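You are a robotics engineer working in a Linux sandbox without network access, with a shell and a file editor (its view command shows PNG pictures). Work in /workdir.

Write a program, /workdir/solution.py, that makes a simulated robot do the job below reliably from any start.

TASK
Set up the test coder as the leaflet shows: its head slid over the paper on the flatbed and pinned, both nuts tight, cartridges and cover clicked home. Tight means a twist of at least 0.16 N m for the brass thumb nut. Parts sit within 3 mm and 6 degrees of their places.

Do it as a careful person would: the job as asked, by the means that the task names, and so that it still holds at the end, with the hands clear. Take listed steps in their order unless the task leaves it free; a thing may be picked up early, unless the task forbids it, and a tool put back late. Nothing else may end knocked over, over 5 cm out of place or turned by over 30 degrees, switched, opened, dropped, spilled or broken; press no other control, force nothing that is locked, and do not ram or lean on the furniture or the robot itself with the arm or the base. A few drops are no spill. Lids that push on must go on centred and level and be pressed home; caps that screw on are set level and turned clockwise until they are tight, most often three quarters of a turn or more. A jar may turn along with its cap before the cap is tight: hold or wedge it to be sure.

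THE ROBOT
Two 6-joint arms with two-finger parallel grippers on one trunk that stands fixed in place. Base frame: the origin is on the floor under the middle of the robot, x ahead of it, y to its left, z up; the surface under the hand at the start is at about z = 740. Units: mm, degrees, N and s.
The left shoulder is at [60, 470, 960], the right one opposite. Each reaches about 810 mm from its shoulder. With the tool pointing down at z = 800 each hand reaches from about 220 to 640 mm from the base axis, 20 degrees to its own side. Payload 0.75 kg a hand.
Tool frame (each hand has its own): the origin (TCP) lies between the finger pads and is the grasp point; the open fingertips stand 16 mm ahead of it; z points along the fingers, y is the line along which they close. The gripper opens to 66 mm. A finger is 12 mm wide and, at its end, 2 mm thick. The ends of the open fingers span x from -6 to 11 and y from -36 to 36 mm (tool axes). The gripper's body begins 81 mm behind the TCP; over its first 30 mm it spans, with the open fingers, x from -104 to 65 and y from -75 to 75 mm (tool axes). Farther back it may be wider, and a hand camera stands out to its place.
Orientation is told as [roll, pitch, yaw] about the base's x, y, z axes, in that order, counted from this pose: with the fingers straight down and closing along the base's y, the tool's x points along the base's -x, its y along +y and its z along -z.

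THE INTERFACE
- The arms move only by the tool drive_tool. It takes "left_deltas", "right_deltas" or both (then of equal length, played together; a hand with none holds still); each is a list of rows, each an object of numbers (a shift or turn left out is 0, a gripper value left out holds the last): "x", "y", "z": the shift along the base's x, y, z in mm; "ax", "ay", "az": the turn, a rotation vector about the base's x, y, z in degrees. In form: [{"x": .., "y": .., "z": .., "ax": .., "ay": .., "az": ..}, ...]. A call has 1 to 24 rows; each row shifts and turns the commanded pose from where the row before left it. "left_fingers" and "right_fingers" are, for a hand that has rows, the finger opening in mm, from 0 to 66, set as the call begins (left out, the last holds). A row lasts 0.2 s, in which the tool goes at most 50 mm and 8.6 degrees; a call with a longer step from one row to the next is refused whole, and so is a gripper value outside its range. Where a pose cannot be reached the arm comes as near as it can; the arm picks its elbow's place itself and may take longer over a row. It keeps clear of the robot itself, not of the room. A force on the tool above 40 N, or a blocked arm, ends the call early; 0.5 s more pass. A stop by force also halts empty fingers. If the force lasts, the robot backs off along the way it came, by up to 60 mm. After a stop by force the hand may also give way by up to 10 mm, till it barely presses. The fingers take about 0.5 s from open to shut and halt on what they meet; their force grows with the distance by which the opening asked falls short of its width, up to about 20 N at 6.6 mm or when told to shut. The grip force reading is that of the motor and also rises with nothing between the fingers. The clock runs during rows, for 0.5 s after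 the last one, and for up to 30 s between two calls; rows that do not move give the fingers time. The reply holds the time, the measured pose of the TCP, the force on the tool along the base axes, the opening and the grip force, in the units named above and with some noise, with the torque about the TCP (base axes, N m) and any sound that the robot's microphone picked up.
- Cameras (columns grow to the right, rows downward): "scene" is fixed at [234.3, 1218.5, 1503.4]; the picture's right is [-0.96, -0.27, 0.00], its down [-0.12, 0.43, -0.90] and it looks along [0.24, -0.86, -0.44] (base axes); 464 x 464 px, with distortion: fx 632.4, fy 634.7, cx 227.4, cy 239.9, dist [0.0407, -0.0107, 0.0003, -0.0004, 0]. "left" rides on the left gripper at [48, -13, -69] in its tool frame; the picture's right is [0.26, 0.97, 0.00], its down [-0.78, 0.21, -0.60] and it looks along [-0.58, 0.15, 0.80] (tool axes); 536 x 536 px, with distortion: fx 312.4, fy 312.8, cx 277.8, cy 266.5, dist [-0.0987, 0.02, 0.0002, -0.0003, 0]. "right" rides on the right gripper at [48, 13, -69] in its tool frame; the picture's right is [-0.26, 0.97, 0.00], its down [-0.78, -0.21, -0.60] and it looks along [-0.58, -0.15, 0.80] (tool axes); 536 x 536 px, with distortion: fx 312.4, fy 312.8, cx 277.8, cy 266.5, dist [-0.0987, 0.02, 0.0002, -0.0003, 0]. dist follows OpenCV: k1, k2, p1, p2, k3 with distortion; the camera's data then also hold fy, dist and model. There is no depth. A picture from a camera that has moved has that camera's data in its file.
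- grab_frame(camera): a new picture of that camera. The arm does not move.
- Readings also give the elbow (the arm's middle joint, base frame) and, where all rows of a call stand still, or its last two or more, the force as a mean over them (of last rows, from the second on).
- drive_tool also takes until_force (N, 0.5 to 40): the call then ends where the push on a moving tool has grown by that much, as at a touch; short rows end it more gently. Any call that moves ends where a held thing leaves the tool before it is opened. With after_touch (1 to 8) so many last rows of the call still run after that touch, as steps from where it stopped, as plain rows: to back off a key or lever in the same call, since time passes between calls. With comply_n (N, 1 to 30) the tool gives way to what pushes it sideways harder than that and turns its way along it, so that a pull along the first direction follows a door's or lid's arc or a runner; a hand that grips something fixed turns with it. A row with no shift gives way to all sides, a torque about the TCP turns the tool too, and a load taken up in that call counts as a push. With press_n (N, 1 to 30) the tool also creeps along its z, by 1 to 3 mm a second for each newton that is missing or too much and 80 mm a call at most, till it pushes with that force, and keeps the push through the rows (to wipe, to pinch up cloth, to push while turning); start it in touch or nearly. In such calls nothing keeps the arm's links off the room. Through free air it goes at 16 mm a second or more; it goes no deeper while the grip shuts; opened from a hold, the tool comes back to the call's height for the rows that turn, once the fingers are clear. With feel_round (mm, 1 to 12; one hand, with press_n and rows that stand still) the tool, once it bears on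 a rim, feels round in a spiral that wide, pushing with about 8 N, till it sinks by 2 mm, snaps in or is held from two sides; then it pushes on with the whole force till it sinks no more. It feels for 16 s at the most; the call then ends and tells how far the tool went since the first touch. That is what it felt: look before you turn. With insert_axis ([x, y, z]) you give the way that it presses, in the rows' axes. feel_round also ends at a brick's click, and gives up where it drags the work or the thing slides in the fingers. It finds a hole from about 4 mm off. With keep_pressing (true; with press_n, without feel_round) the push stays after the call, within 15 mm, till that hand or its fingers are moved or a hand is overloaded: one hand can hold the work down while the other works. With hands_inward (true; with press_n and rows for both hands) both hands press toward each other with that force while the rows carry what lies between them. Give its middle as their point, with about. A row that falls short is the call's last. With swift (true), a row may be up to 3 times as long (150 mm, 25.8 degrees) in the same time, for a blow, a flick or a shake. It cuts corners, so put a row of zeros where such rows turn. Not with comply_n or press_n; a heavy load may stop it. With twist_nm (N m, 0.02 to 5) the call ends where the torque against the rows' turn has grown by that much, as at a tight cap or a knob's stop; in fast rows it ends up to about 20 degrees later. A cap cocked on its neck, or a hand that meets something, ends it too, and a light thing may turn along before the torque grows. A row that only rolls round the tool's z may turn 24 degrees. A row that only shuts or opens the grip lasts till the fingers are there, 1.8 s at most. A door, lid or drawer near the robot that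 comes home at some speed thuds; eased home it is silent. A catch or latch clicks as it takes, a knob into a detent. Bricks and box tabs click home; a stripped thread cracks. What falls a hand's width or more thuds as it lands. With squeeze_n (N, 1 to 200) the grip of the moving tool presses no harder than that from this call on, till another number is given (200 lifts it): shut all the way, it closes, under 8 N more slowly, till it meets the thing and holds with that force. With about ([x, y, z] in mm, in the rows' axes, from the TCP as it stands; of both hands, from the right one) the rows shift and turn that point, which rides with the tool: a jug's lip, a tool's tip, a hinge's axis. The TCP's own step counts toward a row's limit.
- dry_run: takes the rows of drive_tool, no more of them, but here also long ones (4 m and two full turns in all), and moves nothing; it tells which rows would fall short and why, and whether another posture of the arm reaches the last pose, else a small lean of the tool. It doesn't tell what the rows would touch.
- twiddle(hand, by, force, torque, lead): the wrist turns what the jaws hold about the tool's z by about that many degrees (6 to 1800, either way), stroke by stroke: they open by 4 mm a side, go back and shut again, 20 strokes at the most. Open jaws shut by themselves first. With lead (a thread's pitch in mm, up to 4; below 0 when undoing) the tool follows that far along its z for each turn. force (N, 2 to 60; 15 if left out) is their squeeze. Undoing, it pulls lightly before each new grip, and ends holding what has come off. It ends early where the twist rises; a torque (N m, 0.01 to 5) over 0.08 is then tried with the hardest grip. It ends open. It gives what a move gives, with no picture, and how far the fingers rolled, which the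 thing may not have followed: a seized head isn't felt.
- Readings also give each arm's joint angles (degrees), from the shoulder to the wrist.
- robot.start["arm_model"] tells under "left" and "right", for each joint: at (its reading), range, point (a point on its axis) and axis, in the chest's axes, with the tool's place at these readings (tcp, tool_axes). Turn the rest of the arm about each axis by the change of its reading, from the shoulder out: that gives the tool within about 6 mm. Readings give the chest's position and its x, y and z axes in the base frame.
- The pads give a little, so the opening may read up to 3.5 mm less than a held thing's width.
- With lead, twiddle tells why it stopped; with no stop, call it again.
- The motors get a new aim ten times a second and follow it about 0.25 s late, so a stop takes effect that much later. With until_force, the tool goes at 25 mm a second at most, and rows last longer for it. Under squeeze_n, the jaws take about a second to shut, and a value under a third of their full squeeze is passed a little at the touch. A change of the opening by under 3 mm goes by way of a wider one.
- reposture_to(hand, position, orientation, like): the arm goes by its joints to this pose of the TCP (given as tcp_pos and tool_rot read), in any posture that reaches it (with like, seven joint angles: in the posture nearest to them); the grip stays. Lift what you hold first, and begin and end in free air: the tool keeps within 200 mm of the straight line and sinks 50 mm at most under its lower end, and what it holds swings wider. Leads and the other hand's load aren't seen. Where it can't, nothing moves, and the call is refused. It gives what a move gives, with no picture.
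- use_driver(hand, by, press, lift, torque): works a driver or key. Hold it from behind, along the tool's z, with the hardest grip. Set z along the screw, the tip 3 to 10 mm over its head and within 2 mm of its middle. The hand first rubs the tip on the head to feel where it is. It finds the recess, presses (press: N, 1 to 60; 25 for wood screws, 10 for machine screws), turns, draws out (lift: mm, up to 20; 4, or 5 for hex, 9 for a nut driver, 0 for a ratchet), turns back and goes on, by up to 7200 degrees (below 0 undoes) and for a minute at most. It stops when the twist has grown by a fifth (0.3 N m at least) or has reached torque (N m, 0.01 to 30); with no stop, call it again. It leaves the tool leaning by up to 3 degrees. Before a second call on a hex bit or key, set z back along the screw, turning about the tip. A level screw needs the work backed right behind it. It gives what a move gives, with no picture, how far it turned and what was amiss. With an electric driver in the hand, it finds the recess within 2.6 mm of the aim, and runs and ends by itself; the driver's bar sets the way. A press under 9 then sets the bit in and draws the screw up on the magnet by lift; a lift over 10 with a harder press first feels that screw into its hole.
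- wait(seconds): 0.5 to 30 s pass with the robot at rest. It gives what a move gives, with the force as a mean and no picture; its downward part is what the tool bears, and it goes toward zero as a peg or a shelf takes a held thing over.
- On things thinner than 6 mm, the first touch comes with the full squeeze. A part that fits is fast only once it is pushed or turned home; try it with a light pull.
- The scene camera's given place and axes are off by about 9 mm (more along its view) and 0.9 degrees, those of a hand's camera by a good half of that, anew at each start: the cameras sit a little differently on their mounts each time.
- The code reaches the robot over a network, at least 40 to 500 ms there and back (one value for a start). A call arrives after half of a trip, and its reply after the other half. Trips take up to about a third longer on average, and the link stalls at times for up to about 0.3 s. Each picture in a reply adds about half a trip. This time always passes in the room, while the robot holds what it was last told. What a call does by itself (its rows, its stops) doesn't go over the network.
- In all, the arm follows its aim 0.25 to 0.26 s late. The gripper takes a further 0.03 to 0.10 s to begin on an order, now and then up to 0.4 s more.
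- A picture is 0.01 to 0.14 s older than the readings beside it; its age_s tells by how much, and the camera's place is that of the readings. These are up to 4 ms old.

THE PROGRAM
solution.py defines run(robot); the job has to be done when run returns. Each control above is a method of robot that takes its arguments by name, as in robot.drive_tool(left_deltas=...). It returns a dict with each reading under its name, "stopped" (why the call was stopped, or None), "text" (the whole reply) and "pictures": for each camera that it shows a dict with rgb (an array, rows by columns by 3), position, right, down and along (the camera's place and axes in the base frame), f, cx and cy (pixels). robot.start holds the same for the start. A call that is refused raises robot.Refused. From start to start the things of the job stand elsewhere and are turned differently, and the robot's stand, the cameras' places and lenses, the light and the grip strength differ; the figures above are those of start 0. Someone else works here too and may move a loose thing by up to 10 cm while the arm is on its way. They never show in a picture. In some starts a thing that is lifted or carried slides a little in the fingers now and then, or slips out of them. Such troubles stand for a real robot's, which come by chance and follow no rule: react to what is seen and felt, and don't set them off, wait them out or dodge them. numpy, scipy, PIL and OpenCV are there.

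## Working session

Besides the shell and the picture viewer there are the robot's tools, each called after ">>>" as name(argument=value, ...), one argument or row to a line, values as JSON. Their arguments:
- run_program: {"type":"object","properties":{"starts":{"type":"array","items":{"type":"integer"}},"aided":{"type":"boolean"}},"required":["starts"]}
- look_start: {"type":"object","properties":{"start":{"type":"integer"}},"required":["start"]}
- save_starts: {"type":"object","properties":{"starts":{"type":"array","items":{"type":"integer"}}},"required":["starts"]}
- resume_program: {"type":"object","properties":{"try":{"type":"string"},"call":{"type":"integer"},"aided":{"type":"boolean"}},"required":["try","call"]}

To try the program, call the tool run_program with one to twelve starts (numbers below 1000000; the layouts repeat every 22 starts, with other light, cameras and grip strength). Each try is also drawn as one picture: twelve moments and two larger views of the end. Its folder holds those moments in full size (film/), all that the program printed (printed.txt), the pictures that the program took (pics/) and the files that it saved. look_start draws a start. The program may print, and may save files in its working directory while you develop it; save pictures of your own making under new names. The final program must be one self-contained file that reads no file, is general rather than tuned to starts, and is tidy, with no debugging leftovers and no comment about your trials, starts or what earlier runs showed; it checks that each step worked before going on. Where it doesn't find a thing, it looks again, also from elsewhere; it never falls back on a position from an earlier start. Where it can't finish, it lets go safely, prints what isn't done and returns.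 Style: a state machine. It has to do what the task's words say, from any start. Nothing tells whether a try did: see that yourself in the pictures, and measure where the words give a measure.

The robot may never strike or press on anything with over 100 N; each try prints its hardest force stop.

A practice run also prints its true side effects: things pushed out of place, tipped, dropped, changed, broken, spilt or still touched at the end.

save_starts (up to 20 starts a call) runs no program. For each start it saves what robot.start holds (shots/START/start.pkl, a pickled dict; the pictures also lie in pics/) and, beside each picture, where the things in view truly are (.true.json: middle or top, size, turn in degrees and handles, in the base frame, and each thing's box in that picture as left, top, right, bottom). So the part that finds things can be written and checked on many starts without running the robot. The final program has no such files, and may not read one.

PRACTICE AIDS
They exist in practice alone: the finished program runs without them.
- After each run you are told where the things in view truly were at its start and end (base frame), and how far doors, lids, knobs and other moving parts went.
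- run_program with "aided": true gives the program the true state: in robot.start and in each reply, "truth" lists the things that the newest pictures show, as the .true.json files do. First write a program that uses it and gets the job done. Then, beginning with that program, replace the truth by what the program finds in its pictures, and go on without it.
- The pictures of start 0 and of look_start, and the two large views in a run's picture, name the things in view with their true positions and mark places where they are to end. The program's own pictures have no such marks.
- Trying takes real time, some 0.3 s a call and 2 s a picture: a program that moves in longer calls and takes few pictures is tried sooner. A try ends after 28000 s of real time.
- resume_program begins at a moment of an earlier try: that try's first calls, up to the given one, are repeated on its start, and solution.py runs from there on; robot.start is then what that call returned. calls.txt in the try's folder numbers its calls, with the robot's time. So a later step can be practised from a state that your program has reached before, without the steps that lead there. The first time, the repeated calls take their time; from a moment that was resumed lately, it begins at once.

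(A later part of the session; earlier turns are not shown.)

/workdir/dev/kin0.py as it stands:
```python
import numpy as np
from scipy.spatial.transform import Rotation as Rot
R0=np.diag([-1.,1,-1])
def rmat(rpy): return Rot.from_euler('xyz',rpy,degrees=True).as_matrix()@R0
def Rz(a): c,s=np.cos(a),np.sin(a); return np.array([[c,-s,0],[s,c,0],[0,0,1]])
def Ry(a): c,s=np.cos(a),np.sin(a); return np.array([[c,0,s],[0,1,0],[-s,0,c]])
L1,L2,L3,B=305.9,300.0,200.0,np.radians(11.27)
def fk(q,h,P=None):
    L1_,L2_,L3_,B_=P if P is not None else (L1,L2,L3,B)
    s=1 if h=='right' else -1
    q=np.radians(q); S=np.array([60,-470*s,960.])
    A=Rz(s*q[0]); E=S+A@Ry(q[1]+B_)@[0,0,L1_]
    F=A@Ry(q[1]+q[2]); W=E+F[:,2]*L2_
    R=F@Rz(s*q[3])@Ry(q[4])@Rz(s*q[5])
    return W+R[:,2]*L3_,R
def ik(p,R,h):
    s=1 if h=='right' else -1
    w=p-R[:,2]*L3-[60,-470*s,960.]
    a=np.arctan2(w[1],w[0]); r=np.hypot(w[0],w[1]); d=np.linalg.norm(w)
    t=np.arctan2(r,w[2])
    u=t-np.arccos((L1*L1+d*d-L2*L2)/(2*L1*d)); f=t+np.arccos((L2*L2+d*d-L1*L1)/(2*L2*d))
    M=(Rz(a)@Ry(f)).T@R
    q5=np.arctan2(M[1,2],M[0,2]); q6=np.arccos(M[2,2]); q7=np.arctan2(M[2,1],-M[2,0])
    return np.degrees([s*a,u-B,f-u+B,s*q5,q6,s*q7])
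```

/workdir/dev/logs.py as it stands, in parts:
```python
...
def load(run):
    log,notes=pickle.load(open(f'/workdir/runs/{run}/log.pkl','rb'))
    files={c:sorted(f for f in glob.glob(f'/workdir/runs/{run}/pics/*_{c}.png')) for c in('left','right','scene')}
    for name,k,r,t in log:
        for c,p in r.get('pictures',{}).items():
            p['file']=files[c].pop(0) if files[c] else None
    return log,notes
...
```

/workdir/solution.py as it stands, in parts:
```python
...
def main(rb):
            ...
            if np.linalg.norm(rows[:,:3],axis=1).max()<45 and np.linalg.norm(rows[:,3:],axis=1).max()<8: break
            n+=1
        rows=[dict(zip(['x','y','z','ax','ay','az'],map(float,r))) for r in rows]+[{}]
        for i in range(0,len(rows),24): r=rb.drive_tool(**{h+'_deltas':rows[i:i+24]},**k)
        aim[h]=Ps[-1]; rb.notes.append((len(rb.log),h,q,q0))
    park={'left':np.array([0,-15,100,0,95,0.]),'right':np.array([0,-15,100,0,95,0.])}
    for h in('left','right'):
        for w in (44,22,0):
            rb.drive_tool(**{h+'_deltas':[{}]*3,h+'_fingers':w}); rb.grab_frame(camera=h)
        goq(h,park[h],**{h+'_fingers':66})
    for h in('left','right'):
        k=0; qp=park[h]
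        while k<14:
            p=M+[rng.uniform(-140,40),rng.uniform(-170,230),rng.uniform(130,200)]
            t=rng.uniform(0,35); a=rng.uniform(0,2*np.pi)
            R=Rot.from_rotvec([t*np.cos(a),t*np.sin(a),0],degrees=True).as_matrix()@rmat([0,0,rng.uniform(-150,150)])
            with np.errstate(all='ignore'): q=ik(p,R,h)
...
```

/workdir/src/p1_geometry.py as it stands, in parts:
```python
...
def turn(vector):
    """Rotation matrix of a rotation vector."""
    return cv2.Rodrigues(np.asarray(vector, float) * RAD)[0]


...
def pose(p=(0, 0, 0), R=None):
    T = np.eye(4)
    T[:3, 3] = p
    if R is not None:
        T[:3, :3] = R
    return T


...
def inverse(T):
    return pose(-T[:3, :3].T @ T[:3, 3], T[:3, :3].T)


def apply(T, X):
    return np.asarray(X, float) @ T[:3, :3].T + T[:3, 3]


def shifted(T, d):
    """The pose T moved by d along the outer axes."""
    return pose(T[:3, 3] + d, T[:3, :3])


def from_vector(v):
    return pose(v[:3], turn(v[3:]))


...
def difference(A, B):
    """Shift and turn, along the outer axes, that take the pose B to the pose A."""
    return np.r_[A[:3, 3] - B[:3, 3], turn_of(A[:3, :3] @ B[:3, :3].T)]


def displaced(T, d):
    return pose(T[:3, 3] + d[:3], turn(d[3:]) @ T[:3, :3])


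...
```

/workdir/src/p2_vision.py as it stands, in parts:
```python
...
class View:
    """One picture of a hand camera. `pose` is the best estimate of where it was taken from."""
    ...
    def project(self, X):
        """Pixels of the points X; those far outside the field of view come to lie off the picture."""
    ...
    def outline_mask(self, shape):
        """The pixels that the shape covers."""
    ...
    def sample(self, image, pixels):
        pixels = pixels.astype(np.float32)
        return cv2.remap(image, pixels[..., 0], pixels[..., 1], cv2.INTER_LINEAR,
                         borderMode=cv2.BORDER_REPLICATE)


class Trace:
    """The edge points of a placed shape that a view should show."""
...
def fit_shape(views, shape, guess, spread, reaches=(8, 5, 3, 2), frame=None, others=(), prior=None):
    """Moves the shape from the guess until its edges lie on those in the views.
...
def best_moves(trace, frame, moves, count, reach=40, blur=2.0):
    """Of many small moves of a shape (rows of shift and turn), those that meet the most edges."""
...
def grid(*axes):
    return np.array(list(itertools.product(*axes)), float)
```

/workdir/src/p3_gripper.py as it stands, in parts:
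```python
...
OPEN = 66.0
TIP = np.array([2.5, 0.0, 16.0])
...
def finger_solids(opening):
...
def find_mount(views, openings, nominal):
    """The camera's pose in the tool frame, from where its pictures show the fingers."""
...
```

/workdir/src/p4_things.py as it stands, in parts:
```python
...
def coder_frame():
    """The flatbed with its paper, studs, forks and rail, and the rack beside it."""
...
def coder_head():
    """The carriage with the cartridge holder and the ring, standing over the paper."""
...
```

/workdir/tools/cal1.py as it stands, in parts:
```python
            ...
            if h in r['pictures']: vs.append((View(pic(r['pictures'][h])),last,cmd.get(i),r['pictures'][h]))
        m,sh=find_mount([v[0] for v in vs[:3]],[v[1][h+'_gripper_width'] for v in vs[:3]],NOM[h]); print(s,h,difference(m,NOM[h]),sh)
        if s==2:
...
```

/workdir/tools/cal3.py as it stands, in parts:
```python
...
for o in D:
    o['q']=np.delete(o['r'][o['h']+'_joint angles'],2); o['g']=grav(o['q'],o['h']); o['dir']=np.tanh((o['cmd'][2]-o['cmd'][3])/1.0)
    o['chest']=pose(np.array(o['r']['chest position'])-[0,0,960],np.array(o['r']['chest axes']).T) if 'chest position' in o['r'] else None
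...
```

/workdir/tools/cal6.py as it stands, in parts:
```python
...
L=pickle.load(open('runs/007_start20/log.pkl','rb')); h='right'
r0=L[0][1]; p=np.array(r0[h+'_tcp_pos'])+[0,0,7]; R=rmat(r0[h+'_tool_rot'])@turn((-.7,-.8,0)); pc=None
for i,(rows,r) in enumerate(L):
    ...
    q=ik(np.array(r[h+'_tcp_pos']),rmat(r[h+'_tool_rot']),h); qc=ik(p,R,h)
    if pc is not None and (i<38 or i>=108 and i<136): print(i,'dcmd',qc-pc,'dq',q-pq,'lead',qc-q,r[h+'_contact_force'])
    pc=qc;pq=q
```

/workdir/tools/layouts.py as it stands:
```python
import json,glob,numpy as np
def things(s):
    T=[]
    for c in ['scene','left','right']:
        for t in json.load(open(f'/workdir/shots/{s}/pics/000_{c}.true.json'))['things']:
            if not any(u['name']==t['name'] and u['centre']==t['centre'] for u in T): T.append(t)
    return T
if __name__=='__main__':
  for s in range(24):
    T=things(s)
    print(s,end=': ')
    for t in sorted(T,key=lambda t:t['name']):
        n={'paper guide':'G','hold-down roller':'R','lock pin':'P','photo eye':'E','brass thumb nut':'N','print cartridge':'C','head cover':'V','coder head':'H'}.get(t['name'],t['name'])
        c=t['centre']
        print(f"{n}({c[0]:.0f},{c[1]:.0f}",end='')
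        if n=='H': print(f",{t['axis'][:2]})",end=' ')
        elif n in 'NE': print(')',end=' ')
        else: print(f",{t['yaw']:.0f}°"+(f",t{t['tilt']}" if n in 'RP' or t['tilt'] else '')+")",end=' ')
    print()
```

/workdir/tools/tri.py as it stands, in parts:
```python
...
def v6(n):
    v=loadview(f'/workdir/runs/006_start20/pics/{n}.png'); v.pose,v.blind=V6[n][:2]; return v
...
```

View /workdir/view/a.png

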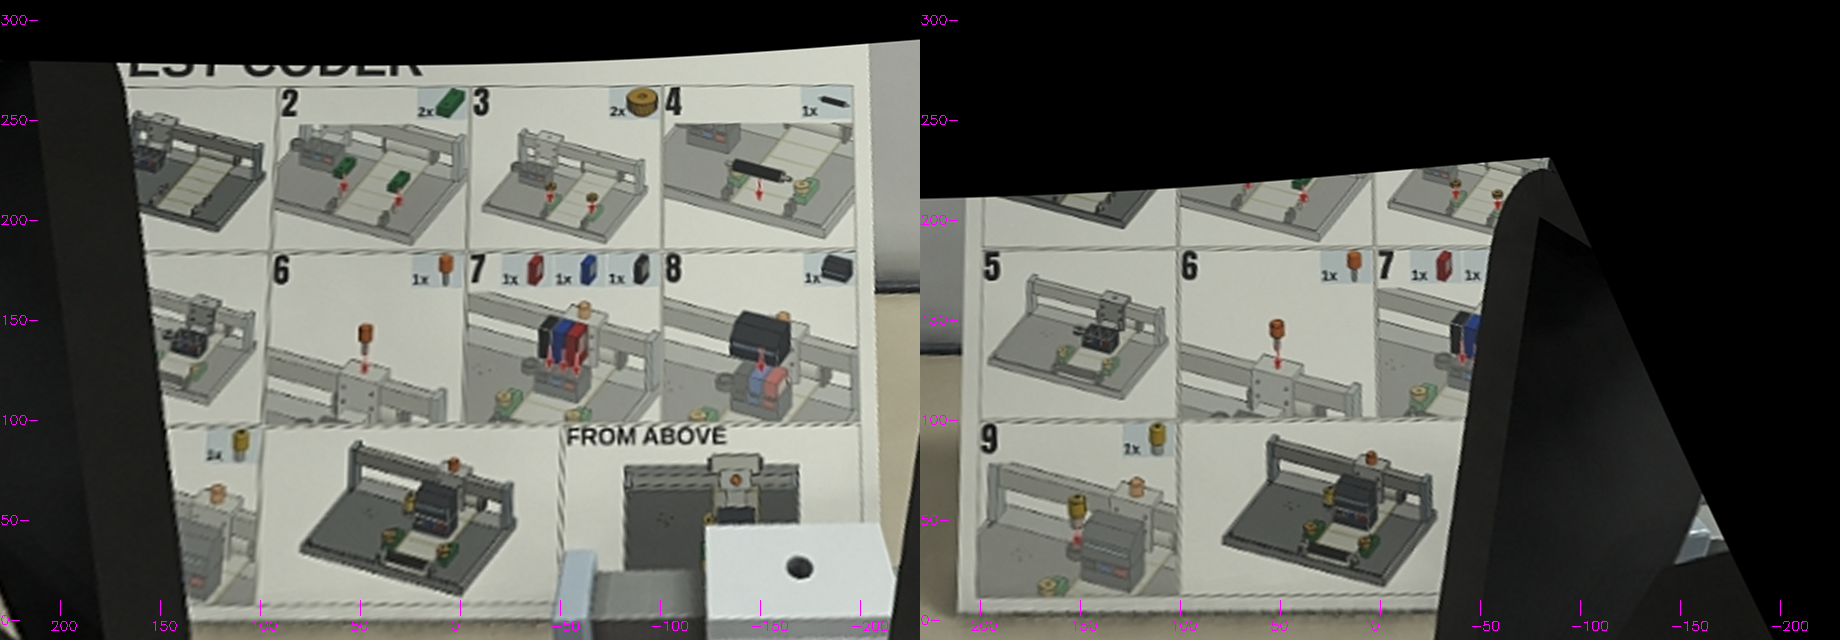

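```bash
cd /workdir; cat > src/p5_arm.py <<'EOF'
from p4_things import *  # local
# ---------------------------------------------------------------------------------------------
# The arms: kinematics, calibration against the coder, and moves that allow for joint friction.
# Joint vectors hold the six joints that move, as the motors read them.
# ---------------------------------------------------------------------------------------------

LINKS = np.array([305.9, 300.05, 199.8])
ELBOW_BEND = 11.22
JOINT_LOW = np.array([-170, -95, 22, -150, 14, -171])
JOINT_HIGH = np.array([170, 66, 165, 150, 122, 171])
PLAY = np.array([0.14, 0.8, 0.35, 0.14, 0.16, 0.17])
GIVE = np.array([0.15, 0.15, 0.14, 0.6, 0.6, 0.6])
MOUNTS = {"left": from_vector((47.75, -12.64, -68.6, -31.13, -23.98, 72.45)),
          "right": from_vector((47.8, 12.7, -69.86, -25.66, -33.36, 100.8))}
FINGERS_DOWN = np.diag([-1.0, 1.0, -1.0])
ROW_SHIFT, ROW_TURN, ROWS_A_CALL = 48.0, 8.3, 24


def about(axis, angle):
    """Rotation matrices about the y axis (1) or the z axis (2), for an array of angles."""
    c, s = np.cos(angle * RAD), np.sin(angle * RAD)
    R = np.zeros(np.shape(angle) + (3, 3))
    i, j = (axis + 1) % 3, (axis + 2) % 3
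    R[..., axis, axis], R[..., i, i], R[..., j, j], R[..., i, j], R[..., j, i] = 1, c, c, -s, s
    return R


class Chain:
    """An arm's links at the joint vectors q, in the robot's base frame."""

    def __init__(self, q, side, links=LINKS):
        q = np.moveaxis(np.asarray(q, float), -1, 0)
        plane = about(2, side * q[0])
        forearm = plane @ about(1, q[1] + q[2])
        rolled = forearm @ about(2, side * q[3])
        R = rolled @ about(1, q[4]) @ about(2, side * q[5])
        self.shoulder = np.array([60, -470 * side, 960.0]) + 0 * R[..., 0]
        self.elbow = self.shoulder + links[0] * (plane @ about(1, q[1] + ELBOW_BEND))[..., 2]
        self.wrist = self.elbow + links[1] * forearm[..., 2]
        self.tool = np.zeros(R.shape[:-2] + (4, 4))
        self.tool[..., :3, :3], self.tool[..., :3, 3], self.tool[..., 3, 3] = R, self.wrist + links[2] * R[..., 2], 1
        self.axes = np.stack([side * plane[..., 2], plane[..., 1], plane[..., 1], side * forearm[..., 2],
                              rolled[..., 1], side * R[..., 2]], -2)
        self.pivots = np.stack([self.shoulder, self.shoulder, self.elbow] + [self.wrist] * 3, -2)

    def torques(self, force, place):
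        """The torque (N m) at each joint of a force on the hand."""
        return (np.cross(place[..., None, :] - self.pivots, force) * self.axes).sum(-1) / 1000

    def sag(self):
        """How far the arm's weight takes each joint from its aim."""
        weight = -7.85 * EZ
        upper = self.torques(weight, 0.32 * self.shoulder + 0.68 * self.elbow) * (1, 1, 0, 0, 0, 0)
        lower = self.torques(weight, 0.45 * self.elbow + 0.55 * self.wrist) * (1, 1, 1, 0, 0, 0)
        hand = self.torques(weight, (self.tool @ (-8, 0, -125, 1))[..., :3])
        return GIVE * (upper + lower + hand)


def solve(T, side, links=LINKS):
    """Joint vectors for tool poses in the robot's base frame; not a number where out of reach."""
    R = T[..., :3, :3]
    x, y, z = np.moveaxis(T[..., :3, 3] - links[2] * R[..., 2] - (60, -470 * side, 960), -1, 0)
    heading, rise, span = np.arctan2(y, x) / RAD, np.arctan2(np.hypot(x, y), z) / RAD, np.sqrt(x * x + y * y + z * z)
    with np.errstate(invalid="ignore"):
        upper = rise - np.arccos((links[0] ** 2 + span ** 2 - links[1] ** 2) / (2 * links[0] * span)) / RAD
        lower = rise + np.arccos((links[1] ** 2 + span ** 2 - links[0] ** 2) / (2 * links[1] * span)) / RAD
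    W = np.swapaxes(about(2, heading) @ about(1, lower), -1, -2) @ R
    return np.stack([side * heading, upper - ELBOW_BEND, lower - upper + ELBOW_BEND,
                     side * np.arctan2(W[..., 1, 2], W[..., 0, 2]) / RAD,
                     np.arccos(np.clip(W[..., 2, 2], -1, 1)) / RAD,
                     side * np.arctan2(W[..., 2, 1], -W[..., 2, 0]) / RAD], -1)


def differences(A, B):
    """Like `difference`, for rows of poses."""
    turns = Rotation.from_matrix(A[:, :3, :3] @ np.swapaxes(B[:, :3, :3], 1, 2)).as_rotvec(degrees=True)
    return np.c_[A[:, :3, 3] - B[:, :3, 3], turns]


def between(A, B, shares):
    """Poses on the straight way from A to B."""
    step = difference(B, A)
    return np.array([displaced(A, share * step) for share in shares])


def eased(rows):
    """Shares of the way at the end of each row, for a move that starts and stops gently."""
    speeds = np.minimum(1, np.minimum(np.arange(1, rows + 1) / 1.5, np.arange(rows, 0, -1) / 2.5))
    return np.cumsum(speeds) / speeds.sum()


class Calibration:
    """Where the tool truly is, in the coder's frame, at given joint readings.

    It is learnt from sightings: camera poses found by fitting the coder's shape to pictures. The
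    unknowns are the base's pose, the joints' offsets, the links' lengths and the camera's mount.
    """

    SPREAD = np.r_[30, 30, 4, 0.25, 0.25, 2, 1.2, 0.6, 0.7, 2.5, 2, 2, 1.2, 1.2, 1.0, 0.6, 0.4, 0.6, 0.2, 0.2, 0.2]
    READING_NOISE = np.diag(np.square([0.4, 0.4, 0.4, 0.08, 0.08, 0.08]))

    def __init__(self, side, mount):
        self.side, self.rough_mount, self.rough_base = side, mount, np.eye(4)
        self.values = np.zeros(21)
        self.sightings = []
        self.adopt(self.values)

    def adopt(self, values):
        self.base = displaced(self.rough_base, values[:6])
        self.offsets, self.links = values[6:12], LINKS + values[12:15]
        self.mount = displaced(self.rough_mount, values[15:])

    def place_base(self, base):
        self.rough_base = base
        self.adopt(self.values)

    def chain(self, q):
        return Chain(q + self.offsets, self.side, self.links)

    def tool(self, q):
        return self.base @ self.chain(q).tool

    def joints(self, T):
        return solve(inverse(self.base) @ T, self.side, self.links) - self.offsets

    def learn(self, q, camera, covariance):
        self.sightings.append((q, camera, np.linalg.cholesky(np.linalg.inv(4 * covariance + self.READING_NOISE)).T))
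        q, cameras, whiten = (np.array(column) for column in zip(*self.sightings[-80:]))

        def misfit(values):
            self.adopt(values)
            return np.einsum("nij,nj->ni", whiten, differences(self.tool(q) @ self.mount, cameras))

        for _ in range(2):
            now = misfit(self.values)
            J = np.stack([(misfit(self.values + 0.01 * e) - now) / 0.01 for e in np.eye(21)], -1).reshape(-1, 21)
            w = np.repeat(1 / (1 + (now ** 2).sum(1) / 50) ** 0.5 if len(q) > 3 else np.ones(len(q)), 6)
            normal = J.T @ (J * w[:, None]) + np.diag(self.SPREAD ** -2)
            self.values = self.values - np.linalg.solve(normal, J.T @ (w * now.ravel()) + self.values / self.SPREAD ** 2)
        self.adopt(self.values)


class Arm:
    """Drives one arm. Poses given to it are true tool poses in the coder's frame.

    A joint only moves once its aim leads it by its play. So every move first takes up the play in
    the direction of travel; the aim's estimate and the play are tracked from the readings.
    """

    def __init__(self, robot, name):
        self.robot, self.name, self.side = robot, name, 1 if name == "right" else -1
        self.calibration = Calibration(self.side, MOUNTS[name])
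        self.trim = np.zeros(6)
        self.play = PLAY.copy()
        self.doubt = np.array([np.diag([0, (0.25 * play) ** 2]) for play in PLAY])
        self.take(robot.start)
        self.forget_aim()

    def take(self, reply):
        R = Rotation.from_euler("xyz", reply[self.name + "_tool_rot"], degrees=True).as_matrix()
        by_motors = np.delete(np.array(reply[self.name + "_joint angles"], float), 2)
        by_pose = solve(pose(reply[self.name + "_tcp_pos"], R @ FINGERS_DOWN), self.side)
        self.q = (by_pose + by_motors) / 2 if np.abs(by_pose - by_motors).max() < 0.5 else by_motors
        self.force = np.array(reply[self.name + "_contact_force"], float)
        self.opening = float(reply[self.name + "_gripper_width"])
        self.reply = reply

    def forget_aim(self):
        self.aim = Chain(self.q - Chain(self.q, self.side).sag(), self.side).tool
        self.doubt[:, 0, :] = self.doubt[:, :, 0] = 0
        self.doubt[:, 0, 0] = (2 * PLAY + 0.3) ** 2

    @property
    def tool(self):
        return displaced(self.calibration.tool(self.q), self.trim)

    def joints(self, T):
        return self.calibration.joints(displaced(T, -self.trim))

    def slack(self):
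        """How far each joint's aim leads it."""
        return np.nan_to_num(solve(self.aim, self.side) - self.q + Chain(self.q, self.side).sag())

    def send(self, aims, fingers=None, **options):
        """Plays the aims as rows. Tells whether all of them were played."""
        rows = []
        for aim in aims:
            step = difference(aim, self.aim)
            parts = int(max(np.linalg.norm(step[:3]) / ROW_SHIFT, np.linalg.norm(step[3:]) / ROW_TURN)) + 1
            rows += [dict(zip(("x", "y", "z", "ax", "ay", "az"), np.round(step / parts, 4).tolist()))] * parts
            self.aim = aim
        if fingers is not None:
            options[self.name + "_fingers"] = float(np.clip(fingers, 0, OPEN))
        for first in range(0, len(rows), ROWS_A_CALL):
            self.take(self.robot.drive_tool(**{self.name + "_deltas": rows[first:first + ROWS_A_CALL]}, **options))
            if self.reply["stopped"]:
                self.forget_aim()
                return False
        return True

    def aims_along(self, path, pushes=None):
        """Aims that take the joints along the path, and the way each joint last goes."""
        path = np.vstack([self.q, path])
        ways, slacks = np.zeros(6), [np.clip(self.slack(), -self.play, self.play)]
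        last = path[0].copy()
        for k in range(1, len(path)):
            moving = np.abs(path[min(k + 1, len(path) - 1)] - last) > 0.025
            ways[moving] = np.sign(path[min(k + 1, len(path) - 1)] - last)[moving]
            last[moving] = path[k, moving]
            slacks.append(np.where(ways == 0, slacks[0], ways * self.play))
        chain = Chain(path, self.side)
        aims = path - chain.sag() + np.array([slacks[1]] + slacks[1:])
        if pushes is not None:
            forces = np.vstack([np.zeros(3), pushes]) @ self.calibration.base[:3, :3]
            aims += GIVE * chain.torques(forces[:, None], chain.tool[:, :3, 3])
        aims[:, 2] = np.maximum(aims[:, 2], ELBOW_BEND + 3)
        return list(Chain(aims, self.side).tool), ways

    def follow(self, path, free=True, rest=0, pushes=None, fingers=None):
        """Goes along a path of joint vectors; in free air the arm learns about its friction."""
        before = self.q
        aims, ways = self.aims_along(path, pushes)
        if not self.send(aims + aims[-1:] * rest, fingers):
            return False
        if free:
            self.learn_friction(ways, np.abs(self.q - before).sum(), 0.05 if rest else 0.15)
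        return True

    def learn_friction(self, ways, travel, noise):
        slack, drift = self.slack(), np.zeros(6)
        for j, (way, doubt) in enumerate(zip(ways, self.doubt)):
            doubt += np.diag([min(0.3, 0.02 + 0.006 * travel) ** 2, (PLAY[j] * min(0.1, 0.01 + 0.002 * travel)) ** 2])
            if way:
                h = np.array([1, way])
                gain = doubt @ h / (h @ doubt @ h + noise ** 2)
                drift[j], more = gain * (slack[j] - way * self.play[j])
                self.play[j] = np.clip(self.play[j] + more, 0.3 * PLAY[j], 2 * PLAY[j])
                doubt -= np.outer(gain, h @ doubt)
            else:
                drift[j] = slack[j] - np.clip(slack[j], -self.play[j], self.play[j])
        aim = self.q - Chain(self.q, self.side).sag() + slack - drift
        self.aim = Chain(aim, self.side).tool

    def swing(self, goal, speed=1.0, rest=0, fingers=None):
        """Goes to a joint vector, all joints in step."""
        tools = Chain(np.linspace(self.q, goal, 13), self.side).tool
        steps = differences(tools[1:], tools[:-1])
        longest = max(np.linalg.norm(steps[:, :3], axis=1).max() / ROW_SHIFT,
                      np.linalg.norm(steps[:, 3:], axis=1).max() / ROW_TURN)
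        shares = eased(int(12 * longest / speed + 2.5))
        return self.follow(self.q + np.outer(shares, goal - self.q), rest=rest, fingers=fingers)

    def line_to(self, goal, step):
        """Joint vectors on the straight way to a pose, about `step` mm apart."""
        start, way = self.tool, difference(goal, self.tool)
        rows = int(max(np.linalg.norm(way[:3]) / step, np.linalg.norm(way[3:]) / 5) + 1.5)
        path = np.array([self.joints(T) for T in between(start, goal, eased(rows))])
        return path[np.isfinite(path).all(1)]

    def glide(self, goal, step=12.0, free=True, rest=1, fingers=None):
        """Goes straight to a pose."""
        path = self.line_to(goal, step)
        return len(path) > 0 and self.follow(path, free, rest, fingers=fingers)

    def miss(self, goal, point=TIP):
        """How far a point that rides with the tool lies from where it would at the goal."""
        return apply(self.tool, point) - apply(goal, point)

    def settle(self, goal, tolerance=0.5, point=TIP, tries=4):
        """Corrects until the point lies within the tolerance of where it would at the goal."""
        for _ in range(tries):
            if np.linalg.norm(self.miss(goal, point) * (1, 1, 0.5)) < tolerance or not self.glide(goal, 4.0):
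                break
        return np.linalg.norm(self.miss(goal, point) * (1, 1, 0.5)) < 2 * tolerance

    def set_fingers(self, opening, **options):
        self.send([self.aim] * 2, opening, **options)
EOF
python - <<'EOF'
import os; os.environ['OPENBLAS_NUM_THREADS']='1'
import sys,pickle,time; sys.path.insert(0,'/workdir/src'); sys.path.insert(0,'/workdir/dev')
from p5_arm import *
from kin0 import rmat
np.set_printoptions(precision=2,suppress=True,linewidth=200)
D=pickle.load(open('/workdir/dev/cal2.pkl','rb'))
for mode in ('pose','motors','both','told'):
  allr=[]
  for k in sorted({(o['s'],o['h']) for o in D}):
    E=[o for o in D if (o['s'],o['h'])==k]; h=k[1]; side=1 if h=='right' else -1
    c=Calibration(side,E[0]['mount']); c.place_base(inverse(E[0]['T0'])); res=[]; t=time.time()
    for o in E:
        qm=np.delete(o['r'][h+'_joint angles'],2); qp=solve(pose(o['r'][h+'_tcp_pos'],rmat(o['r'][h+'_tool_rot'])),side); qt=solve(o['tool'],side)
        q=dict(pose=qp,motors=qm,both=(qp+qm)/2,told=qt)[mode]
        cam=inverse(o['T0'])@o['cam']; res.append(difference(c.tool(q),cam@inverse(c.mount))); c.learn(q,cam,o['cov'])
    res=np.array(res); allr.append(res)
    if mode=='both': print(k,c.values,(time.time()-t)/20)
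  allr=np.array(allr); print(mode,np.sqrt((allr[:,10:]**2).mean((0,1))),np.sqrt((allr[:,:8,:3]**2).sum(2).mean(0)))
print(np.std([np.delete(o['r'][o['h']+'_joint angles'],2)-solve(pose(o['r'][o['h']+'_tcp_pos'],rmat(o['r'][o['h']+'_tool_rot'])),1 if o['h']=='right' else -1) for o in D],0))
EOF
```

```text
pose [0.24 0.21 0.25 0.07 0.07 0.05] [6.2  1.79 0.88 0.92 0.44 0.35 0.51 0.9 ]
motors [0.38 0.31 0.42 0.08 0.08 0.06] [6.03 1.73 1.1  1.   0.75 0.69 0.71 1.07]
(2, 'left') [-7.9  -0.18 -0.53  0.08 -0.01 -0.64  0.33  0.24 -0.25 -3.24 -0.47  0.64  0.6   0.23  0.16  0.47 -0.02  0.06 -0.02 -0.05 -0.01] 0.034520423412323
(2, 'right') [-2.53  2.22  2.18  0.26  0.35 -0.33 -0.08 -0.07 -0.52  1.28  1.03 -1.64  0.75  0.67  0.1   0.36  0.07  0.04 -0.06  0.07 -0.02] 0.033909523487091066
(7, 'left') [ 5.12  2.52 -0.3   0.16 -0.57 -0.18  0.    0.55  0.14 -0.7  -0.95  0.81  0.58  0.2   0.36  0.57  0.04  0.13  0.06 -0.04 -0.03] 0.03531843423843384
(7, 'right') [17.95 -2.11  3.37  0.21 -0.16 -0.81 -0.53  0.06  0.2   4.81  2.19  0.36  0.4   0.36 -0.38  0.71  0.08 -0.14 -0.07 -0.04  0.  ] 0.03514440059661865
(9, 'left') [ 3.68 -0.08  1.72 -0.03  0.16 -0.01 -0.04  0.03 -0.11  0.06  1.98 -3.04  0.06  0.47 -0.47  0.53 -0.19 -0.17 -0.17  0.13  0.05] 0.03446661233901978
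(9, 'right') [-6.27  0.47  1.28  0.01  0.21  0.2   0.16 -0.25  0.25 -1.37 -0.57 -0.64  0.31  0.42 -0.45  0.59  0.22 -0.16  0.05  0.01 -0.04] 0.03498522043228149
(10, 'left') [ 3.14  0.51  1.21 -0.02  0.06 -0.21  0.03 -0.02  0.01 -0.51  1.58 -0.23  0.09  0.05 -0.01  0.63  0.05 -0.   -0.01 -0.14 -0.03] 0.033602428436279294
(10, 'right') [ 4.53 -2.25 -0.11 -0.06 -0.28 -0.3  -0.16  0.01  0.35  1.5  -1.34 -0.4   0.7  -0.44  0.45  0.32  0.03  0.16 -0.01 -0.12 -0.  ] 0.03403998613357544
both [0.28 0.22 0.3  0.07 0.07 0.05] [6.11 1.73 0.94 0.88 0.55 0.45 0.53 0.95]
told [0.27 0.22 0.31 0.06 0.07 0.05] [6.32 1.87 0.97 0.83 0.52 0.6  0.58 0.77]
[0.03 0.04 0.08 0.07 0.07 0.06]
```

```bash
cd /workdir; python - <<'EOF'
s=open('src/p5_arm.py').read()
s=s.replace("self.q = (by_pose + by_motors) / 2 if np.abs(by_pose - by_motors).max() < 0.5 else by_motors","self.q = by_pose if np.abs(by_pose - by_motors).max() < 0.5 else by_motors")
s=s.replace("30, 30, 4, 0.25, 0.25, 2,","30, 30, 4, 0.35, 0.35, 2,")
open('src/p5_arm.py','w').write(s)
EOF
cat > src/p6_sight.py <<'EOF'
from p5_arm import *  # local
# ---------------------------------------------------------------------------------------------
# Finding the coder and the leaflet.
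# ---------------------------------------------------------------------------------------------

TABLE_HEIGHT = 740.0


def grow(mask, pixels):
    return cv2.dilate(mask.astype(np.uint8), np.ones((2 * pixels + 1,) * 2, np.uint8)) > 0


def on_table(x, y, heading, z=0.0):
    return pose((x, y, z), turn((0, 0, heading)))


def placed(points, placings):
    """The points for each placing, a row of x, y and heading."""
    return points @ np.swapaxes(about(2, placings[:, 2]), 1, 2) + np.c_[placings[:, :2], 0 * placings[:, 2]][:, None]


def flatbed_guesses(view, count=4):
    """Likely poses of the coder in the robot's base frame: white paper between two dark plates."""
    along = np.linspace(-95, 75, 7)
    groups = ((grid(along, (-32, 0, 32), [BED]), 1.0),
              (grid(along, (-105, -72, 72, 105), [BED]), -1.0),
              (grid(along[:4], (150, 195), [BED]), -0.4),
              (np.r_[grid(along, (-155, 255), [0]), grid([-140], np.linspace(-100, 200, 6), [0])], 0.4))
    grey = np.log(view.tones).mean(2)
    grey = np.clip(grey - np.median(grey[~view.blind]) + 0.15, -0.35, 0.35) * ~view.blind
    grey = np.pad(cv2.GaussianBlur(grey, (0, 0), 3)[1:-1, 1:-1], 1)
    placings = grid(np.arange(250, 700, 14), np.arange(-450, 450, 12), np.arange(-30, 31, 7.5))
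    merit = sum(sign * view.sample(grey, view.project(placed(points + TABLE_HEIGHT * EZ, placings))).mean(1)
                for points, sign in groups)
    chosen = []
    for k in np.argsort(-merit)[:500]:
        if len(chosen) < count and all(np.linalg.norm((placings[k] - other) * (1, 1, 3)) > 40 for other in chosen):
            chosen.append(placings[k])
    return [on_table(*placing, TABLE_HEIGHT) for placing in chosen]


def fit_coder(view, coder, guess, others=(), search=False):
    """The pose at which the view shows the coder, given how far off the view's own pose may be."""
    frame = pose(view.eye)
    if not search:
        return fit_shape([view], coder, guess, (8, 8, 8, 2, 2, 2), (8, 5, 3, 2), frame, others)
    trace = Trace(view, coder.at(guess), others)
    if len(trace.index) < 100:
        return Fit(guess, np.eye(6), 0.0, 0.0)
    angles = np.arange(-6, 6.1, 0.6)
    moves, _ = best_moves(trace, frame, grid([0], [0], [0], angles, angles, angles), 4, reach=50)
    fits = [fit_shape([view], coder, frame @ from_vector(move) @ inverse(frame) @ guess, (40, 40, 25, 5, 5, 5),
                      (14, 12, 9, 6, 4, 3, 2), frame, others, guess) for move in moves]
    return max(fits, key=lambda fit: fit.share)
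EOF
cat > tools/t_find.py <<'EOF'
import os; os.environ['OPENBLAS_NUM_THREADS']='1'
import sys,pickle,time; sys.path.insert(0,'/workdir/src'); sys.path.insert(0,'/workdir/tools')
from p6_sight import *
from layouts import things
np.set_printoptions(precision=2,suppress=True,linewidth=200)
M=coder_frame()+coder_head().at(pose((0,HEAD_PARKED,0))); out={}; noms=[]
for s in range(24):
    d=pickle.load(open(f'shots/{s}/start.pkl','rb')); H=[t for t in things(s) if t['name']=='coder head'][0]['centre']; T0=pose((H[0]-74,H[1]-147,740))
    for h in('left','right'):
        t=time.time(); v=View(d['pictures'][h]); m,sh=find_mount([v],[66],MOUNTS[h]); v.pose=m; v.blind=grow(v.outline_mask(finger_solids(66)),3)
        noms.append(difference(inverse(pose(d[h+'_tcp_pos'],Rotation.from_euler('xyz',d[h+'_tool_rot'],degrees=True).as_matrix()@FINGERS_DOWN))@v.told,MOUNTS[h]))
        v.pose=v.told@inverse(MOUNTS[h])@m
        if h=='left':
            G=flatbed_guesses(v); t1=time.time()
            for i,g in enumerate(G):
                F=fit_coder(v,M,g,search=True)
                if F.share>.65: break
            T1=F.pose
        else: F=fit_coder(v,M,T1,search=True); t1=t
        print(s,h,i,difference(F.pose,T0),round(F.share,2),round(F.expected),round(t1-t,1),round(time.time()-t1,1)); out[s,h]=(inverse(F.pose)@v.pose,v.blind,F.share)
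pickle.dump(out,open('dev/startviews.pkl','wb')); noms=np.array(noms); print(noms[::2].mean(0),noms[1::2].mean(0),noms.std(0))
EOF
python tools/t_find.py
```

```text
0 left 3 [ 15.06 278.13  13.61   5.67   1.99 -16.09] 0.17 1026 1.2 5.3
0 right 3 [-54.29 262.48   5.53   4.     3.29 -12.24] 0.2 225 0.0 0.9
1 left 0 [  4.73 -19.56   5.34  -1.68  -1.94   0.19] 0.87 1019 0.8 1.3
1 right 0 [-13.06  14.09   0.01   1.26   0.78   2.1 ] 0.86 714 0.0 1.4
2 left 0 [-17.07  -5.94   0.63  -1.67   3.01   0.28] 0.95 1068 0.9 1.5
2 right 0 [13.5  -5.01 -6.18 -1.27 -1.38 -1.27] 0.94 507 0.0 1.6
3 left 3 [-44.49  28.76   3.75  -5.16   3.16 -22.41] 0.18 790 0.8 4.4
3 right 3 [-48.17   5.64  -2.13  -4.73   4.14 -17.9 ] 0.21 1042 0.0 1.7
4 left 0 [ 5.97 12.91 -7.21  2.39 -0.83 -0.78] 0.91 1041 0.9 1.3
4 right 0 [-3.26  7.15  2.95  1.26  0.25 -0.05] 0.94 629 0.0 1.3
5 left 0 [-12.49 -11.65   3.05  -2.97   2.81   1.7 ] 0.92 1081 0.9 1.4
5 right 0 [-3.28 18.78  5.09  2.2  -0.79  1.63] 0.94 807 0.0 1.6
6 left 0 [ 0.6  -3.69  2.81 -0.36 -0.19 -0.58] 0.87 1006 0.9 1.2
6 right 0 [-15.75  -1.19  -3.48  -0.09   1.51   1.35] 0.87 810 0.0 1.2
7 left 0 [-6.74  2.09 -0.04 -0.14  1.48 -0.83] 0.91 1178 0.8 1.5
7 right 0 [24.16 -8.13 -5.08 -2.51 -4.66  1.57] 0.92 707 0.0 1.3
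8 left 0 [ 5.12 13.94 -7.96  2.1  -0.46 -0.18] 0.85 1108 0.8 1.4
8 right 0 [-23.52  22.57   7.69   3.22   1.55   4.1 ] 0.95 690 0.0 1.4
9 left 0 [12.75 -8.31  2.77 -1.41 -1.8   3.13] 0.88 1190 0.8 1.5
9 right 0 [-2.48 -0.03 -0.53  0.37  1.07 -1.15] 0.95 751 0.0 1.3
10 left 0 [  1.78 -11.74   3.55  -1.53  -0.51   0.46] 0.88 977 0.6 1.4
10 right 0 [ -0.68 -12.76  -6.83  -1.91   0.33  -0.01] 0.95 764 0.0 1.3
11 left 0 [28.51 36.26 -9.7   6.34 -3.89 -1.27] 0.91 1153 0.6 1.2
11 right 0 [ 3.85 -4.84 -5.05 -1.08 -1.58  0.84] 0.92 413 0.0 1.0
12 left 0 [-13.95 -12.16   0.84  -2.17   2.07  -0.59] 0.88 1181 0.9 1.1
12 right 0 [38.41 -3.43  0.59 -2.83 -7.    2.64] 0.94 803 0.0 1.1
13 left 1 [ -6.25 -14.3    3.27  -2.17   0.96   0.66] 0.89 815 0.6 2.0
13 right 1 [ 5.42  5.5   0.73 -0.23 -2.18  2.34] 0.94 745 0.0 0.9
14 left 1 [ 6.94  2.49 -4.32  1.1  -1.49 -0.06] 0.94 824 0.6 1.5
14 right 1 [ 6.07 15.76  9.57  2.32 -1.9   0.35] 0.92 444 0.0 0.7
15 left 0 [ -3.54 -12.07   4.24  -2.27   0.63   1.85] 0.89 1027 0.6 1.3
15 right 0 [ 24.27 -17.26  -4.1   -2.8   -3.27  -0.16] 0.92 912 0.0 1.5
16 left 0 [-22.08 -59.67  13.39  -9.33   3.02   2.3 ] 0.93 1098 0.6 1.1
16 right 0 [-27.08 -73.91 -17.63 -13.08   4.06  -4.86] 0.15 693 0.0 0.9
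17 left 0 [-4.24  8.61 -3.69  0.8   1.6   1.1 ] 0.93 1098 0.7 1.2
17 right 0 [10.51  3.79  3.97  1.15 -0.38 -3.38] 0.93 682 0.0 1.0
18 left 0 [-16.85 -14.4   -4.75  -1.16   1.42  -2.17] 0.84 974 0.6 1.2
18 right 0 [ 3.65 -0.09 -4.76 -2.54 -3.64  3.87] 0.89 475 0.0 1.1
19 left 0 [-22.17 -18.25   3.99  -2.73   2.5   -1.34] 0.95 1076 0.8 1.1
19 right 0 [  5.44 -11.22  -6.68  -2.04  -0.79   0.35] 0.95 802 0.0 1.1
20 left 3 [142.79 137.38   6.35   3.11   0.09  35.13] 0.22 1090 0.8 4.5
20 right 3 [187.98 153.56  52.76   6.2   -4.21  33.42] 0.29 133 0.0 0.5
21 left 0 [ 7.52  4.09 -2.32  0.81 -0.65  1.38] 0.96 1015 0.7 1.1
21 right 0 [-5.15 -7.27 -6.79 -1.42 -1.41  3.19] 0.93 663 0.0 1.3
22 left 0 [ 0.48  2.42 -3.21  0.76 -0.22 -0.56] 0.93 975 0.8 1.2
22 right 0 [-5.79  0.59 -0.67 -0.05  0.11  1.39] 0.95 502 0.0 1.0
23 left 0 [  6.92 -19.3    6.31  -1.65  -2.37   0.08] 0.88 1052 0.7 1.3
23 right 0 [-10.58  10.23  -1.1    0.92   0.94   1.6 ] 0.91 792 0.0 1.4
[ 0. -0.  0. -0.  0. -0.] [ 0.  0. -0.  0. -0.  0.] [0.25 0.29 0.2  0.05 0.05 0.05]
```

```bash
cd /workdir; python - <<'EOF'
s=open('src/p6_sight.py').read()
a=s.index("def flatbed_guesses"); b=s.index("def fit_coder")
s=s[:a]+'''def flatbed_guesses(view, count=5):
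    """Likely poses of the coder in the robot's base frame: white paper on a grey bed on a warm table."""
    along = np.linspace(-95, 75, 7)
    round_bed = np.r_[grid(along, (-150, 250), [0]), grid([-135], np.linspace(-100, 200, 8), [0])]
    groups = ((grid(along, (-32, 0, 32), [BED]), (0.7, 0)), (grid(along, (-105, -72, 72, 105), [BED]), (-0.7, -0.5)),
              (grid(along[:4], (140, 175, 205), [BED]), (-0.3, -0.5)), (round_bed, (0.2, 1)))
    tones = cv2.GaussianBlur(np.log(view.tones), (0, 0), 2)
    traits = np.dstack([tones.mean(2) / 0.3, (tones[:, :, 0] - tones[:, :, 2]) / 0.07])
    traits = np.clip(traits - np.percentile(traits[~view.blind], (25, 75), 0).mean(0), -1, 1) * ~view.blind[:, :, None]
    traits = cv2.copyMakeBorder(cv2.GaussianBlur(traits, (0, 0), 3)[1:-1, 1:-1], 1, 1, 1, 1, cv2.BORDER_CONSTANT)
    placings = grid(np.arange(250, 700, 14), np.arange(-450, 450, 12), np.arange(-30, 31, 7.5))
    merit = sum(view.sample(traits, view.project(placed(points + TABLE_HEIGHT * EZ, placings))).mean(1) @ signs
                for points, signs in groups)
    chosen = []
    for k in np.argsort(-merit)[:800]:
        if len(chosen) < count and all(np.linalg.norm((placings[k] - other) * (1, 1, 3)) > 40 for other in chosen):
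            chosen.append(placings[k])
    return [on_table(*placing, TABLE_HEIGHT) for placing in chosen]


'''+s[b:]
open('src/p6_sight.py','w').write(s)
s=open('tools/t_find.py').read()
s=s.replace("""        if h=='left':
            G""","""        if 1:
            G""").replace("        else: F=fit_coder(v,M,T1,search=True); t1=t\n","")
open('tools/t_find.py','w').write(s)
EOF
python tools/t_find.py | awk '{print $1,$2,$3,$(NF-3),$(NF-2)}' | paste - - - - 
```

```text
0 left 0 0.91 890	0 right 0 0.91 741	1 left 0 0.87 1019	1 right 0 0.86 714
2 left 0 0.95 1068	2 right 4 0.11 946	3 left 0 0.92 846	3 right 0 0.92 1005
4 left 0 0.91 1041	4 right 0 0.94 629	5 left 0 0.92 1081	5 right 0 0.94 807
6 left 0 0.87 1006	6 right 0 0.87 810	7 left 0 0.91 1178	7 right 1 0.92 707
8 left 0 0.85 1108	8 right 0 0.95 689	9 left 0 0.88 1190	9 right 1 0.95 751
10 left 0 0.88 977	10 right 1 0.95 764	11 left 0 0.91 1153	11 right 4 0.08 1092
12 left 0 0.88 1181	12 right 0 0.94 802	13 left 0 0.89 815	13 right 0 0.94 745
14 left 0 0.94 824	14 right 4 0.11 919	15 left 0 0.89 1027	15 right 0 0.92 912
16 left 0 0.93 1098	16 right 4 0.09 871	17 left 0 0.93 1098	17 right 0 0.93 682
18 left 0 0.84 973	18 right 4 0.12 1207	19 left 0 0.94 1076	19 right 0 0.95 803
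20 left 1 0.94 709	20 right 0 0.94 748	21 left 0 0.96 1015	21 right 3 0.93 663
22 left 0 0.93 975	22 right 0 0.95 502	23 left 0 0.88 1052	23 right 0 0.91 792
[ 0. -0. 0.2 0.05			
```

```bash
cd /workdir; cat > tools/t_leaf.py <<'EOF'
from tri import *
from p6_sight import *
SV=pickle.load(open('dev/startviews.pkl','rb')); M=coder_frame()+coder_head().at(pose((0,HEAD_PARKED,0)))
def sv(s,h='left'):
    v=View(pickle.load(open(f'shots/{s}/start.pkl','rb'))['pictures'][h]); v.pose,v.blind=SV[s,h][:2]; return v
def board(u,w): return np.stack([w*np.sin(30*RAD),u,w*np.cos(30*RAD)],-1)
def masked(v,sig):
    ok=(~(v.blind|grow(v.outline_mask(M),2))).astype(np.float32); ok[[0,-1]]=0; ok[:,[0,-1]]=0
    g=np.log(v.tones).mean(2); a=cv2.GaussianBlur(ok,(0,0),sig); return np.dstack([cv2.GaussianBlur(g*ok,(0,0),sig)/np.maximum(a,1e-3),ok])
U,W=np.meshgrid(np.arange(195,-196,-30.),np.arange(285,14,-30.)); P=board(U,W).reshape(-1,3)
def rect(v,pl,sig=6):
    return v.sample(masked(v,sig),v.project(placed(P,np.array([pl],float))))[0]
def search(v,tm,tw,pl):
    r=v.sample(masked(v,6),v.project(placed(P,pl))); w=(r[...,1]>.9)*tw; n=w.sum(1,keepdims=True)+1e-6
    a=r[...,0]-(w*r[...,0]).sum(1,keepdims=True)/n; b=tm-(w*tm).sum(1,keepdims=True)/n
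    c=(w*a*b).sum(1)/np.sqrt(((w*a*a).sum(1)+.002*n[:,0])*(w*b*b).sum(1)+1e-9); m=c*np.sqrt(n[:,0]); k=m.argmax(); return pl[k],c[k],n[k,0]
if __name__=='__main__':
  v=v6('000_left'); v.pose=shifted(v.pose,(-400,0,-740)); r=rect(v,(190,298,-1)); tm,tw=r[:,0],(r[:,1]>.9)*1.
  for it in range(3):
    acc=np.zeros(len(P));cnt=np.zeros(len(P)); ims=[]
    for s in range(24):
        v=sv(s); pl,c,n=search(v,tm,tw,grid(np.arange(120,480,12.),np.arange(100,520,10.),np.arange(-30,31,6.)))
        pl,c,n=search(v,tm,tw,pl+grid(*[np.arange(-12,13,3.)]*2,np.arange(-6,7,1.5)))
        if it==2: print(s,pl,round(c,2),n)
        r=rect(v,pl); ok=r[:,1]>.9
        if c>.75: acc+=ok*(r[:,0]-np.percentile(r[ok,0],85)); cnt+=ok
        im=v.rgb[:,:,::-1].copy(); u=np.r_[np.linspace(-210,210,9),np.linspace(210,-210,9)]; w=np.r_[[0]*9,[306]*9]
        cv2.polylines(im,[v.project(placed(board(u,w),pl[None]))[0].astype(np.int32)],1,(0,0,255),2); ims.append(cv2.resize(im[::-1,::-1][:330],None,fx=.55,fy=.55,interpolation=cv2.INTER_AREA))
    tm=acc/np.maximum(cnt,1); tw=(cnt>0)*1.
  print('\n'.join(''.join(str(int(np.clip(-x/.08+.7,0,9))) for x in row) for row in tm.reshape(U.shape))); print(cnt.min())
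  cv2.imwrite('view/a.png',np.vstack([np.hstack(ims[i:i+6]) for i in range(0,24,6)]))
EOF
python tools/t_leaf.py
```

```text
0 [285.  337.   -7.5] 0.96 113.000001
1 [243. 307. -18.] 0.94 113.000001
2 [285. 283.   6.] 0.95 118.000001
3 [249.  380.   -4.5] 0.96 78.000001
4 [288. 313.  -6.] 0.96 122.000001
5 [294.  313.  -10.5] 0.95 115.000001
6 [321. 307.   0.] 0.92 140.000001
7 [303. 390.  -9.] 0.95 112.000001
8 [237. 294.   6.] 0.96 114.000001
9 [312. 277.  -6.] 0.94 125.000001
10 [315. 284.  -3.] 0.91 112.000001
11 [252.  377.    4.5] 0.95 68.000001
12 [276.  397.  -19.5] 0.95 86.000001
13 [273. 360. -18.] 0.95 134.000001
14 [243.  386.   -1.5] 0.96 88.000001
15 [186.  390.    1.5] 0.95 53.000001
16 [243. 404.   6.] 0.96 72.000001
17 [276.  353.  -16.5] 0.96 97.000001
18 [267. 360.  -9.] 0.94 136.000001
19 [255. 263.   0.] 0.95 138.000001
20 [195.  297.   -1.5] 0.94 114.000001
21 [255.  374.    1.5] 0.95 70.000001
22 [285.  337.   -7.5] 0.96 125.000001
23 [246. 307. -18.] 0.94 108.000001
22133200000000
13111120012211
46534322322532
11211211210011
11110012211001
24411003732561
01112223333431
11101441014320
23414784029860
34411341127650
4.0
```

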